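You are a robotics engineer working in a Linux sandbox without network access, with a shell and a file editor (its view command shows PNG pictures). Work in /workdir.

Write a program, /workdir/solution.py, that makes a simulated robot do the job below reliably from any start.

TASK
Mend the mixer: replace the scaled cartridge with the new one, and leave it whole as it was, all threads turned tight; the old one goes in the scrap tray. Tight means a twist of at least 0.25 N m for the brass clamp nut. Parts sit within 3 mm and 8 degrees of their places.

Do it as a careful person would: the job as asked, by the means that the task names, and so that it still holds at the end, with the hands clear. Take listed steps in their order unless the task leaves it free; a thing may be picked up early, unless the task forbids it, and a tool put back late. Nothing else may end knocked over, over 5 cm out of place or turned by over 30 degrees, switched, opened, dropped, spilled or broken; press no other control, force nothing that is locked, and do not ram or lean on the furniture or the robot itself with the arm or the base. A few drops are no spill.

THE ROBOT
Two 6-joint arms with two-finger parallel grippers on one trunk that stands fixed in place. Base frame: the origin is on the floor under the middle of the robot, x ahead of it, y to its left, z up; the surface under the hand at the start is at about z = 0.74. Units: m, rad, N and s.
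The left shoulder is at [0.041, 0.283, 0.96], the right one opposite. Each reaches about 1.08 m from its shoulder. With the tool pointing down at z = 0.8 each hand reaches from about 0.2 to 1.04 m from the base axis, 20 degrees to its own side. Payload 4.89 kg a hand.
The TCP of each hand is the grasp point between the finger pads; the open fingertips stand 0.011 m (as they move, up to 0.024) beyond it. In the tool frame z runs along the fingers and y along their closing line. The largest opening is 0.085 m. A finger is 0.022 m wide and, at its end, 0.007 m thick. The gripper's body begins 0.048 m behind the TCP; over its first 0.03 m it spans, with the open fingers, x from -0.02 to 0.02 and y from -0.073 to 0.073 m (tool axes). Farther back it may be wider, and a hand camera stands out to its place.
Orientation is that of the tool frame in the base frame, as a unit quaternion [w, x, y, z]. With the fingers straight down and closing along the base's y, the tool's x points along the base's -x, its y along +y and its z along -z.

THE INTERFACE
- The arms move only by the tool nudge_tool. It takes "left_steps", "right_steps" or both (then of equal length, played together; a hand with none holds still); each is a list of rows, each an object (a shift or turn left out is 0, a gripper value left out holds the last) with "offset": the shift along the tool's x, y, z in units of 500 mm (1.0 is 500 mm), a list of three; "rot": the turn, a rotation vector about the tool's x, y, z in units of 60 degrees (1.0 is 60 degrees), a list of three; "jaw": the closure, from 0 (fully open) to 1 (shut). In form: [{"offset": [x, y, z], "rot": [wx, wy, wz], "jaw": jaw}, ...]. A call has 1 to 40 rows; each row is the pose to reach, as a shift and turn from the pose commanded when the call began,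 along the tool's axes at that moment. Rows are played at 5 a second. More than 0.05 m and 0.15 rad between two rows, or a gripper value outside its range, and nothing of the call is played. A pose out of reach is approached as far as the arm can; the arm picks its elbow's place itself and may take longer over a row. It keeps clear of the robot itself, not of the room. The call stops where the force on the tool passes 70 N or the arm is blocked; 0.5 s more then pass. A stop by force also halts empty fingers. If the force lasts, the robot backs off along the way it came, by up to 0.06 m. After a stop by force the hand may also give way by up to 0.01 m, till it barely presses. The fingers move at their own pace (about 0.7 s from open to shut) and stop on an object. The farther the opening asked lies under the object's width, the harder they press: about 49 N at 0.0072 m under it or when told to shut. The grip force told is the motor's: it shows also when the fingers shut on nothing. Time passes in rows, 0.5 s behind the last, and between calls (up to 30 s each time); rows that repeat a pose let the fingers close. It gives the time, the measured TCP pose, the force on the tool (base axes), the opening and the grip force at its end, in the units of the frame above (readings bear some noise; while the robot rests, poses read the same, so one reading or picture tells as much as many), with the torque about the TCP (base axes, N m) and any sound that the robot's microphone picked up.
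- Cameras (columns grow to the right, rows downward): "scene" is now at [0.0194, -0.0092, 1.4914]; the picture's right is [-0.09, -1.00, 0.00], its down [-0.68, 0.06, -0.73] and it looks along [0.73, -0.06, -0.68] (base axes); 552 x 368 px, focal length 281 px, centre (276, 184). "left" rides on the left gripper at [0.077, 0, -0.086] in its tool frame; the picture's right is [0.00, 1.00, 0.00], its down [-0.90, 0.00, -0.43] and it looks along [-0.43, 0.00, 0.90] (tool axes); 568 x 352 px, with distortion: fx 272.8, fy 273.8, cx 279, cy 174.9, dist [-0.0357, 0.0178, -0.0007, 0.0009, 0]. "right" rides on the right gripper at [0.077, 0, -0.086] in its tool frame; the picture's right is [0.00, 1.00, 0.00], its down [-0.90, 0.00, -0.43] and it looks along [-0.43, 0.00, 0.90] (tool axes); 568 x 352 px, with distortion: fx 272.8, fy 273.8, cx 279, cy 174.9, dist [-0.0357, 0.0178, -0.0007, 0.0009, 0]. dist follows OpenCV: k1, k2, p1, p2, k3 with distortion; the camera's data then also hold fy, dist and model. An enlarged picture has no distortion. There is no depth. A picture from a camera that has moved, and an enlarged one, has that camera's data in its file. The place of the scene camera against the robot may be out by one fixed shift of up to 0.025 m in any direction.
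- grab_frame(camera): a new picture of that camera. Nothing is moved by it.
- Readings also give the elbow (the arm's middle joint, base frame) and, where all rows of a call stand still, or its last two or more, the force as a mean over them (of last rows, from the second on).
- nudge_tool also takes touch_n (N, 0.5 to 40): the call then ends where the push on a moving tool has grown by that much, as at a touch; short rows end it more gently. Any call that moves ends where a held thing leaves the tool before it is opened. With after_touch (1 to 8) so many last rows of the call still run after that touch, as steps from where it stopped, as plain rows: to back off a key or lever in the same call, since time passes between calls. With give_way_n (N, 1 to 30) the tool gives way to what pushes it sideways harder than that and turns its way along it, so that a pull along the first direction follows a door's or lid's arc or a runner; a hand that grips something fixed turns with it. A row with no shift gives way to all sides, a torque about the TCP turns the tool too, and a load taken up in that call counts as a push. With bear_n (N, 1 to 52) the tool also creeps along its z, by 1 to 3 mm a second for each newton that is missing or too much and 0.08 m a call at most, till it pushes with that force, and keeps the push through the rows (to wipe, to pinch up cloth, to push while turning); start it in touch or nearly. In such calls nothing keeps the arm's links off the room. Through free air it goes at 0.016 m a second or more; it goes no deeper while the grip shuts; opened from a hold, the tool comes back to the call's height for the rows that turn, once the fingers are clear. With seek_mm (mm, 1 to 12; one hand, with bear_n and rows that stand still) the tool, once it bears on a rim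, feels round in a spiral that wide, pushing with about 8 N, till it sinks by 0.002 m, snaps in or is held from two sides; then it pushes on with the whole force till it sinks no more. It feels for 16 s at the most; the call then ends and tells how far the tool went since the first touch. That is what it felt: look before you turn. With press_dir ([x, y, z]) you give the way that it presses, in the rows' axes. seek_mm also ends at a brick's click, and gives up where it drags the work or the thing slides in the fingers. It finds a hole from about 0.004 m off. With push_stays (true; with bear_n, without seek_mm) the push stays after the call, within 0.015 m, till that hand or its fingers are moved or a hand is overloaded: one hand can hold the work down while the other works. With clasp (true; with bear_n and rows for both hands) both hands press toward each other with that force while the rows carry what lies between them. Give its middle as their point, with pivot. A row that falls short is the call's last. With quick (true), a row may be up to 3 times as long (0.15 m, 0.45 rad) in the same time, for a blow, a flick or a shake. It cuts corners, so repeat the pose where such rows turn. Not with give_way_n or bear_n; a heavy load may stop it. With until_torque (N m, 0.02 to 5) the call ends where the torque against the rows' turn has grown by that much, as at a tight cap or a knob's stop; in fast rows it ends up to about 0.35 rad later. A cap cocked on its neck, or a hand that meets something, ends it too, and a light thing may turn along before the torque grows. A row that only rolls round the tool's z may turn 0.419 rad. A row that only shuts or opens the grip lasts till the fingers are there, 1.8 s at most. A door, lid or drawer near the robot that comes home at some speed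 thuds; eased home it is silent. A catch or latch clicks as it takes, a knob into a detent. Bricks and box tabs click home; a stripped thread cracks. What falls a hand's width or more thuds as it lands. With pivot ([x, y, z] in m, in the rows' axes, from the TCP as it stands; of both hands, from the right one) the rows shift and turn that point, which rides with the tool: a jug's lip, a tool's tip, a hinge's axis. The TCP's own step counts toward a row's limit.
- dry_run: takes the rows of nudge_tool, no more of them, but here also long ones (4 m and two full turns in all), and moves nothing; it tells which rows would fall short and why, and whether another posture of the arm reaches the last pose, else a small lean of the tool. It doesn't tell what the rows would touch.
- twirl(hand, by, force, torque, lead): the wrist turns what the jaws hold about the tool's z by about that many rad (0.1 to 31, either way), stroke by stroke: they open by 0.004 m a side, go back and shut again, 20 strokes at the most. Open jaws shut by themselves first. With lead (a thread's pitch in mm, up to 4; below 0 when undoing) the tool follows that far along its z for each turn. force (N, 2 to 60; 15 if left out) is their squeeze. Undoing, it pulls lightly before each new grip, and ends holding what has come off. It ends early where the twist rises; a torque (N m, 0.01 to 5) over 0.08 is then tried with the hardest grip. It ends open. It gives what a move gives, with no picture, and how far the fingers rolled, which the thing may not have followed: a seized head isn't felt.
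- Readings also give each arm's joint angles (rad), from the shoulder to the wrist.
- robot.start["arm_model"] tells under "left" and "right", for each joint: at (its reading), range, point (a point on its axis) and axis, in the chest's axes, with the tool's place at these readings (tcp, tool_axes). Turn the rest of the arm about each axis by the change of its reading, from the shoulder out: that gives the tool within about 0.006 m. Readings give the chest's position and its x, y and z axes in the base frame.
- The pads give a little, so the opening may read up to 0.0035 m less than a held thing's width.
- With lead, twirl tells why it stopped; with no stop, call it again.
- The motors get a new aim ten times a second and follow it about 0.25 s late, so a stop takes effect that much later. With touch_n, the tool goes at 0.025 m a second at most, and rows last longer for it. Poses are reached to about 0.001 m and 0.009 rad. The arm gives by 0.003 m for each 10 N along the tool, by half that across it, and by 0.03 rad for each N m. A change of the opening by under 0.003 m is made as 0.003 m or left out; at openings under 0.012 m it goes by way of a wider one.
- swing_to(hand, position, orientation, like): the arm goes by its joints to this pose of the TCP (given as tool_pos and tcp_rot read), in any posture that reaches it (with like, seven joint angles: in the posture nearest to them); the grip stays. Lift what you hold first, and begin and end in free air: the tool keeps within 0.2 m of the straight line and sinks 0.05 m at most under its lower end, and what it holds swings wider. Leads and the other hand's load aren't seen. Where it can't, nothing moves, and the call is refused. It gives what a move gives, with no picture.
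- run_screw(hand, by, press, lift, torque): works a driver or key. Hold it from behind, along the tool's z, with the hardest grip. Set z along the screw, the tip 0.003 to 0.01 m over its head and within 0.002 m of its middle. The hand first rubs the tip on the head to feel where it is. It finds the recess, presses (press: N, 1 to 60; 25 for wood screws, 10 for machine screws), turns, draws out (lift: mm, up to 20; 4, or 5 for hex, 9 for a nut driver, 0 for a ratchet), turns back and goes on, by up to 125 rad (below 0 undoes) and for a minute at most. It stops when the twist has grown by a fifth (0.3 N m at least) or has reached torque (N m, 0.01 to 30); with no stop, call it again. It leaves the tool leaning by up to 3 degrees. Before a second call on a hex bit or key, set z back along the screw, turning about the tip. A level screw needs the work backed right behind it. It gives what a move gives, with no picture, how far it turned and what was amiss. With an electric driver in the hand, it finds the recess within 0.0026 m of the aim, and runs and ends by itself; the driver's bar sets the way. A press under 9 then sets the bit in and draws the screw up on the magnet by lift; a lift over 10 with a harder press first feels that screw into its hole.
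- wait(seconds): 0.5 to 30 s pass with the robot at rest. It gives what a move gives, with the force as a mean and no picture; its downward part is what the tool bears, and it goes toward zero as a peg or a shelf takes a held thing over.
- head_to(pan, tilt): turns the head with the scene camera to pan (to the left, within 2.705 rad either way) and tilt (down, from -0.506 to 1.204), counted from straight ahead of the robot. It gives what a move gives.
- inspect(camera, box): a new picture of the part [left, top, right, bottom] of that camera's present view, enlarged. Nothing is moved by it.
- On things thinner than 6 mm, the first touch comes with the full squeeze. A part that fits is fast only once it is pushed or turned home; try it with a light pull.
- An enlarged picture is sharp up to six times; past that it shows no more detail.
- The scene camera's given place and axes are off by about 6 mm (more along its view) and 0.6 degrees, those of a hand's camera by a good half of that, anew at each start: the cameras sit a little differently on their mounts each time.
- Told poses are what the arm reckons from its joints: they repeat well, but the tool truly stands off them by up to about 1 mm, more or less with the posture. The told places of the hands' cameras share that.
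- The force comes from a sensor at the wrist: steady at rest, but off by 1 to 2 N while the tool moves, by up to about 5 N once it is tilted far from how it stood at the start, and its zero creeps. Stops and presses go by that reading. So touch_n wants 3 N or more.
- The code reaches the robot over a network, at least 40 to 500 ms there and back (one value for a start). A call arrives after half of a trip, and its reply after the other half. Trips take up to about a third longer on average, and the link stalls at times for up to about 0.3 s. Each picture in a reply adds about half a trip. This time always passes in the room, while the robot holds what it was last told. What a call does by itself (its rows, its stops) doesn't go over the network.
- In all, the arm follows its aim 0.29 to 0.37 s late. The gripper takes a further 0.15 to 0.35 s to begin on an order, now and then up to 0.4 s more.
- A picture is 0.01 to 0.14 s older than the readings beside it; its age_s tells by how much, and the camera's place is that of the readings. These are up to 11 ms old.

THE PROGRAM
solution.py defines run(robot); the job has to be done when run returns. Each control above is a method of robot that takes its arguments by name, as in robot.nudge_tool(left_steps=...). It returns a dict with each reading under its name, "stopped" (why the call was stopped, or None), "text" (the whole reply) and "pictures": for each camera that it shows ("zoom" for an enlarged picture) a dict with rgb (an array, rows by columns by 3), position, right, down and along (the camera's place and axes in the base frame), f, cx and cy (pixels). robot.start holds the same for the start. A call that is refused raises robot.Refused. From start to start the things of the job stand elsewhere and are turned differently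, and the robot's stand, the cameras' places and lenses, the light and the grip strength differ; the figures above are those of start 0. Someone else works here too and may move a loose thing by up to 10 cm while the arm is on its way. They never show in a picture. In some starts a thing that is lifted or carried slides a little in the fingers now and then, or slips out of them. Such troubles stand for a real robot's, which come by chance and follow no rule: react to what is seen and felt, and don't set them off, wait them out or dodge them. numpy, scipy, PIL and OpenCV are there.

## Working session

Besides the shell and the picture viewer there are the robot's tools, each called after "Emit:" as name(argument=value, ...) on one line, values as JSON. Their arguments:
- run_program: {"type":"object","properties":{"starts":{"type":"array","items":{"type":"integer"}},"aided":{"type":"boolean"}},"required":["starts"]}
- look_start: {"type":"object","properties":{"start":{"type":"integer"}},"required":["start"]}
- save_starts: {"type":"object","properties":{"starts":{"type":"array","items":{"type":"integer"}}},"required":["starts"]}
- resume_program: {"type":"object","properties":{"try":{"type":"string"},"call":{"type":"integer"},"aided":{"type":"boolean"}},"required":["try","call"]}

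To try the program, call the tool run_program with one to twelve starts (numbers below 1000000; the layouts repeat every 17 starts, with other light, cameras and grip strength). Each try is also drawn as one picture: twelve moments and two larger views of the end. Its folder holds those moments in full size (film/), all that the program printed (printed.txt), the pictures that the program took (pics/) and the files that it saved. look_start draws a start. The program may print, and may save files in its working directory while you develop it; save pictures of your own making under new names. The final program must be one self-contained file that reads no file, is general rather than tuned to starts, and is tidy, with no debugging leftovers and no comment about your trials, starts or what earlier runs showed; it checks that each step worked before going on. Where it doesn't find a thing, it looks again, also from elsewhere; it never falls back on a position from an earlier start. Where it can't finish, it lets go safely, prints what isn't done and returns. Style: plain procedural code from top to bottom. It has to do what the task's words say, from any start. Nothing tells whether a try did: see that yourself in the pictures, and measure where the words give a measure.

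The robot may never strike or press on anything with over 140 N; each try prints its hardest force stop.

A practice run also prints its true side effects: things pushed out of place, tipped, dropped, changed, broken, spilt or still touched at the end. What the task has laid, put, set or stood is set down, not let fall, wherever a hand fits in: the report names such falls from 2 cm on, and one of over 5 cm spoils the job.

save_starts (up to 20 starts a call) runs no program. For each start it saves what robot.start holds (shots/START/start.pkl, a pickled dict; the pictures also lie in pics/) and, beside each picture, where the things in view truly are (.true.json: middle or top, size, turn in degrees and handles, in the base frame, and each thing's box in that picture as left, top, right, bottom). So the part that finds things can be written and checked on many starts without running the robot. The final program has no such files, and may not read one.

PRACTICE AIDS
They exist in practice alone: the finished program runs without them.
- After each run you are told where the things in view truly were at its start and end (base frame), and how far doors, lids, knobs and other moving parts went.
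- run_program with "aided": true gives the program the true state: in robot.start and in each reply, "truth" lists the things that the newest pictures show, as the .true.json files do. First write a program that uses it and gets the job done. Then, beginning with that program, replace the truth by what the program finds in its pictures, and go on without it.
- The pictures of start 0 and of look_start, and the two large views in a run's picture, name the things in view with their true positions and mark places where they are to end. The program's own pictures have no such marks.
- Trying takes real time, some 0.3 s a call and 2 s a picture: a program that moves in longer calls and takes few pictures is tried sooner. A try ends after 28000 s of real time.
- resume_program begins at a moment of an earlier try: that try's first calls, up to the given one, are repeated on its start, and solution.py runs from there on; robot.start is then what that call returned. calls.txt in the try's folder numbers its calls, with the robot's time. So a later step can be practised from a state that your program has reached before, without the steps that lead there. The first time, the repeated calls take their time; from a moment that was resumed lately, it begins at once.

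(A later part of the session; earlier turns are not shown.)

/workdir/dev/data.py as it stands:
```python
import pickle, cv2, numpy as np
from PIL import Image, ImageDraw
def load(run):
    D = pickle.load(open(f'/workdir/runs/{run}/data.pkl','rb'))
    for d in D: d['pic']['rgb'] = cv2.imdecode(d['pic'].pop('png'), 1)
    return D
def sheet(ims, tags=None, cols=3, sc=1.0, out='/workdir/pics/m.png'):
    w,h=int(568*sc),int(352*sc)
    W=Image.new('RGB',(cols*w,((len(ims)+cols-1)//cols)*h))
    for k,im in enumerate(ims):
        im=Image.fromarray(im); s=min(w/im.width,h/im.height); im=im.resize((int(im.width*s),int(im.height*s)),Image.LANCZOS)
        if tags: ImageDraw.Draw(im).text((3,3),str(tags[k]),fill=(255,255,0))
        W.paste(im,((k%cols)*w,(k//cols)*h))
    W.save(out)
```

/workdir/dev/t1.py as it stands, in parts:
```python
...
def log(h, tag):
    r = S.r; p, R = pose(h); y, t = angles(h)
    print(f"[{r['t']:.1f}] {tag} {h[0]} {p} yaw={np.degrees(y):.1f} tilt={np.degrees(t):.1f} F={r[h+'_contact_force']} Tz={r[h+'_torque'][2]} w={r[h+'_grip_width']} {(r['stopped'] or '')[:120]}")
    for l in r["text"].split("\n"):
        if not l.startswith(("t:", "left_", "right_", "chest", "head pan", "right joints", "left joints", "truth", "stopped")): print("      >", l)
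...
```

View /workdir/pics/m.png

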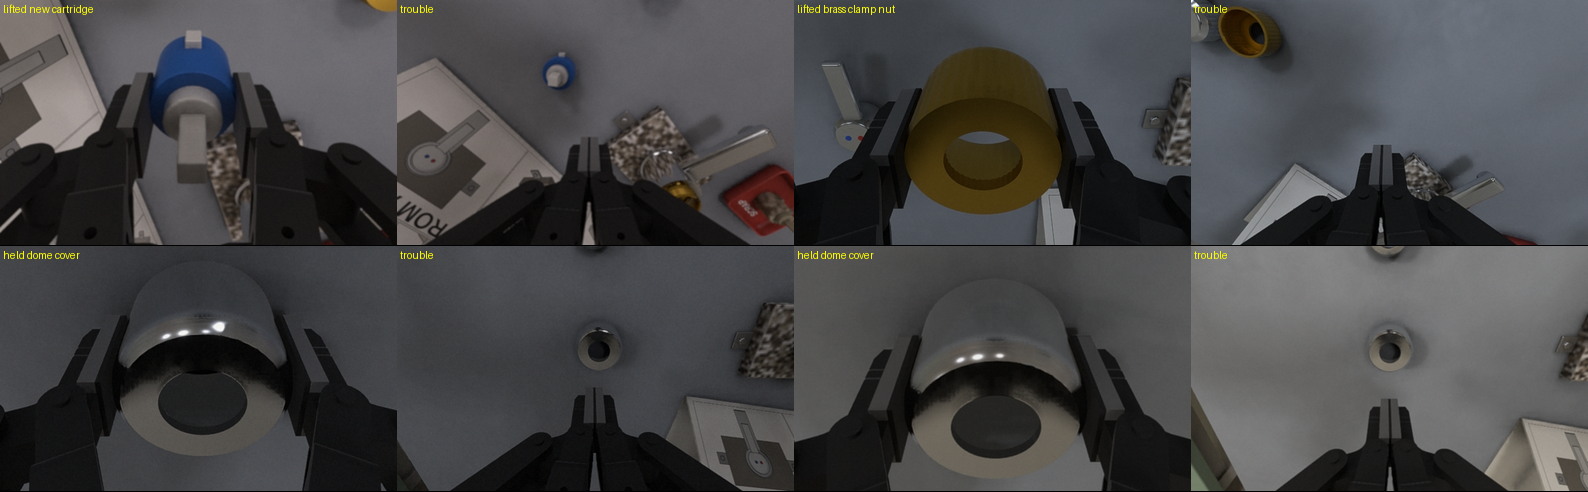

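```bash
cd /workdir/dev; cat > cal0.py <<'E'
from data import *
from scipy.optimize import least_squares
from scipy.spatial.transform import Rotation as Rot
np.set_printoptions(precision=4, suppress=True, linewidth=200)
def gray_ref(run, hand):
    im = cv2.imread(f'/workdir/runs/{run}/pics/000_{hand}.png')[..., ::-1]
    return np.median(im[:200].reshape(-1, 3), 0)
def mkview(pic, ref, fix=np.zeros(6)):
    R = np.array([pic['right'], pic['down'], pic['along']]).T
    u, _, v = np.linalg.svd(R); R = u @ v
    return dict(img=pic['rgb'].astype('f') * (110 / ref).astype('f'), R=R @ Rot.from_rotvec(fix[3:]).as_matrix(), pos=pic['position'] + R @ fix[:3], f=pic['f'], c=np.array([pic['cx'], pic['cy']]))
def project(v, P):
    d = (P - v['pos']) @ v['R']
    return v['c'] + v['f'] * d[..., :2] / d[..., 2:]
def back(v, uv, z):
    d = np.concatenate([(np.asarray(uv) - v['c']) / v['f'], np.ones(np.shape(uv)[:-1] + (1,))], -1) @ v['R'].T
    return v['pos'] + d * (z - v['pos'][2]) / d[..., 2:]
def dots(v):
    L = np.log(cv2.GaussianBlur(v['img'], (0, 0), 1.0) + 10)
    out = []
    for ch in (L[..., 0] - L[..., 1], L[..., 2] - L[..., 0]):
        n, lab, st, cen = cv2.connectedComponentsWithStats((ch > 0.35).astype('u1'))
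        out.append([(cen[k], st[k, 4]) for k in range(1, n) if st[k, 4] > 8 and st[k, 4] > 0.6 * st[k, 2] * st[k, 3]])
    best = None
    for a, sa in out[0]:
        for b, sb in out[1]:
            q = np.linalg.norm(a - b) / np.sqrt((sa + sb) / 2)
            if 1.5 < q < 4 and 0.5 < sa / sb < 2 and (best is None or sa + sb > best[0]): best = (sa + sb, a, b)
    return None if best is None else np.array(best[1:])
def calib(run, D, zprior=None, verbose=False):
    ref = gray_ref(run, 'right')
    C = [d for d in D if d['tag'] == 'cal']; obs = [dots(mkview(d['pic'], ref)) for d in C]
    M = np.array([o for o in C[0]['truth'] if o['name'] == 'dome cover'][0]['centre']); M[2] = 0.9
    base = [mkview(dict(d['pic'], rgb=d['pic']['rgb'][:2, :2]), ref) for d in C]
    def res(x):
        k = np.array([-np.sin(x[9]), np.cos(x[9]), 0]) * x[10]
        r = [x[:3] / 0.003, x[3:6] / 0.006]
        if zprior: r.append([(x[8] - zprior) / 0.0002])
        for i, (b, o) in enumerate(zip(base, obs)):
            v = dict(b, pos=b['pos'] + b['R'] @ x[:3], R=b['R'] @ Rot.from_rotvec(x[3:6]).as_matrix())
            e = (project(v, x[6:9] + np.array([k, -k])) - o) / b['f'] * np.linalg.norm(b['pos'] - M)
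            r.append(e.mean(0) / (0.0005 if i < 2 else 0.00015)); r.append((e[0] - e[1]) / 0.00005)
        return np.concatenate(r)
    s = least_squares(res, np.r_[np.zeros(6), M, 0, 0.007], x_scale=0.001)
    if verbose: print(run, 'cam mm', s.x[:3] * 1e3, 'deg', np.degrees(s.x[3:6]), 'M err mm', (s.x[6:9] - M) * 1e3, 'yaw', round(np.degrees(s.x[9]), 2), 'half', round(s.x[10] * 1e3, 3), 'cost', round(s.cost, 1))
    return s.x, ref
RUNS = ['015_start1', '015_start7'] + ['016_start%d' % s for s in (3, 4, 5, 8, 9, 10, 11, 12)]
if __name__ == '__main__':
    np.set_printoptions(precision=2)
    for run in RUNS: calib(run, load(run), verbose=True)
    for run in RUNS: calib(run, load(run), 0.9005, verbose=True)
E
python3 cal0.py
```

```text
015_start1 cam mm [-0.91  1.84  4.49] deg [ 0.36  0.11 -0.05] M err mm [ 0.08 -0.23 -7.11] yaw -0.27 half 6.001 cost 7.1
015_start7 cam mm [-0.57  1.2  -2.89] deg [ 0.27 -0.21 -0.06] M err mm [-0.2   0.05 -9.56] yaw -0.02 half 5.926 cost 2.4
016_start3 cam mm [-0.48  0.97  0.89] deg [ 0.04 -0.03  0.04] M err mm [ 0.06 -0.07 -9.06] yaw 0.07 half 5.994 cost 1.1
016_start4 cam mm [0.81 2.59 5.52] deg [-0.11 -0.1  -0.07] M err mm [ 0.14  0.01 -8.98] yaw -0.14 half 6.016 cost 3.2
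016_start5 cam mm [-1.23 -6.17  1.15] deg [ 0.01  0.02 -0.03] M err mm [ 0.49 -1.28 -8.07] yaw -0.2 half 5.983 cost 3.5
016_start8 cam mm [ 4.15  0.17 -0.02] deg [ 0.11  0.26 -0.07] M err mm [-0.31  0.51 -9.56] yaw -0.3 half 5.991 cost 3.1
016_start9 cam mm [-1.82  4.16  1.49] deg [ 0.22 -0.19 -0.07] M err mm [-0.05 -0.09 -8.55] yaw 0.14 half 5.981 cost 3.5
016_start10 cam mm [2.   5.16 2.74] deg [ 0.45  0.21 -0.05] M err mm [ 0.26 -0.27 -8.55] yaw -0.02 half 6.005 cost 7.5
016_start11 cam mm [2.8  3.59 2.79] deg [0.21 0.06 0.01] M err mm [ 0.69  0.2  -7.41] yaw 0.21 half 6.038 cost 3.3
016_start12 cam mm [2.81 0.74 7.43] deg [ 0.27  0.15 -0.09] M err mm [-0.16 -0.29 -7.91] yaw 0.01 half 6.054 cost 6.2
015_start1 cam mm [-0.95  3.44  0.34] deg [-0.5   0.06 -0.53] M err mm [ 0.05 -0.25  0.32] yaw 0.3 half 5.954 cost 24.2
015_start7 cam mm [-0.62  3.33 -7.87] deg [-0.85 -0.26 -0.62] M err mm [-0.17  0.03  0.28] yaw 0.64 half 5.852 cost 29.6
016_start3 cam mm [-0.51  2.77 -4.32] deg [-1.09 -0.08 -0.39] M err mm [ 0.04 -0.11  0.3 ] yaw 0.57 half 5.94 cost 25.8
016_start4 cam mm [0.72 4.49 0.2 ] deg [-1.19 -0.14 -0.69] M err mm [ 0.13 -0.04  0.27] yaw 0.57 half 5.961 cost 30.5
016_start5 cam mm [-1.33 -4.09 -3.09] deg [-0.91 -0.02 -0.54] M err mm [ 0.47 -1.3   0.32] yaw 0.44 half 5.92 cost 22.9
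016_start8 cam mm [ 3.93  2.05 -5.32] deg [-1.08  0.25 -0.49] M err mm [-0.34  0.47  0.29] yaw 0.18 half 5.932 cost 30.3
016_start9 cam mm [-1.85  5.92 -3.41] deg [-0.81 -0.23 -0.64] M err mm [-0.08 -0.11  0.28] yaw 0.81 half 5.923 cost 28.4
016_start10 cam mm [ 1.89  6.78 -2.45] deg [-0.62  0.19 -0.54] M err mm [ 0.22 -0.28  0.29] yaw 0.54 half 5.96 cost 31.5
016_start11 cam mm [ 2.67  5.   -1.78] deg [-0.74  0.06 -0.35] M err mm [0.66 0.18 0.32] yaw 0.61 half 6.002 cost 21.1
016_start12 cam mm [2.66 2.48 2.59] deg [-0.69  0.12 -0.67] M err mm [-0.14 -0.31  0.29] yaw 0.67 half 6.012 cost 28.1
```

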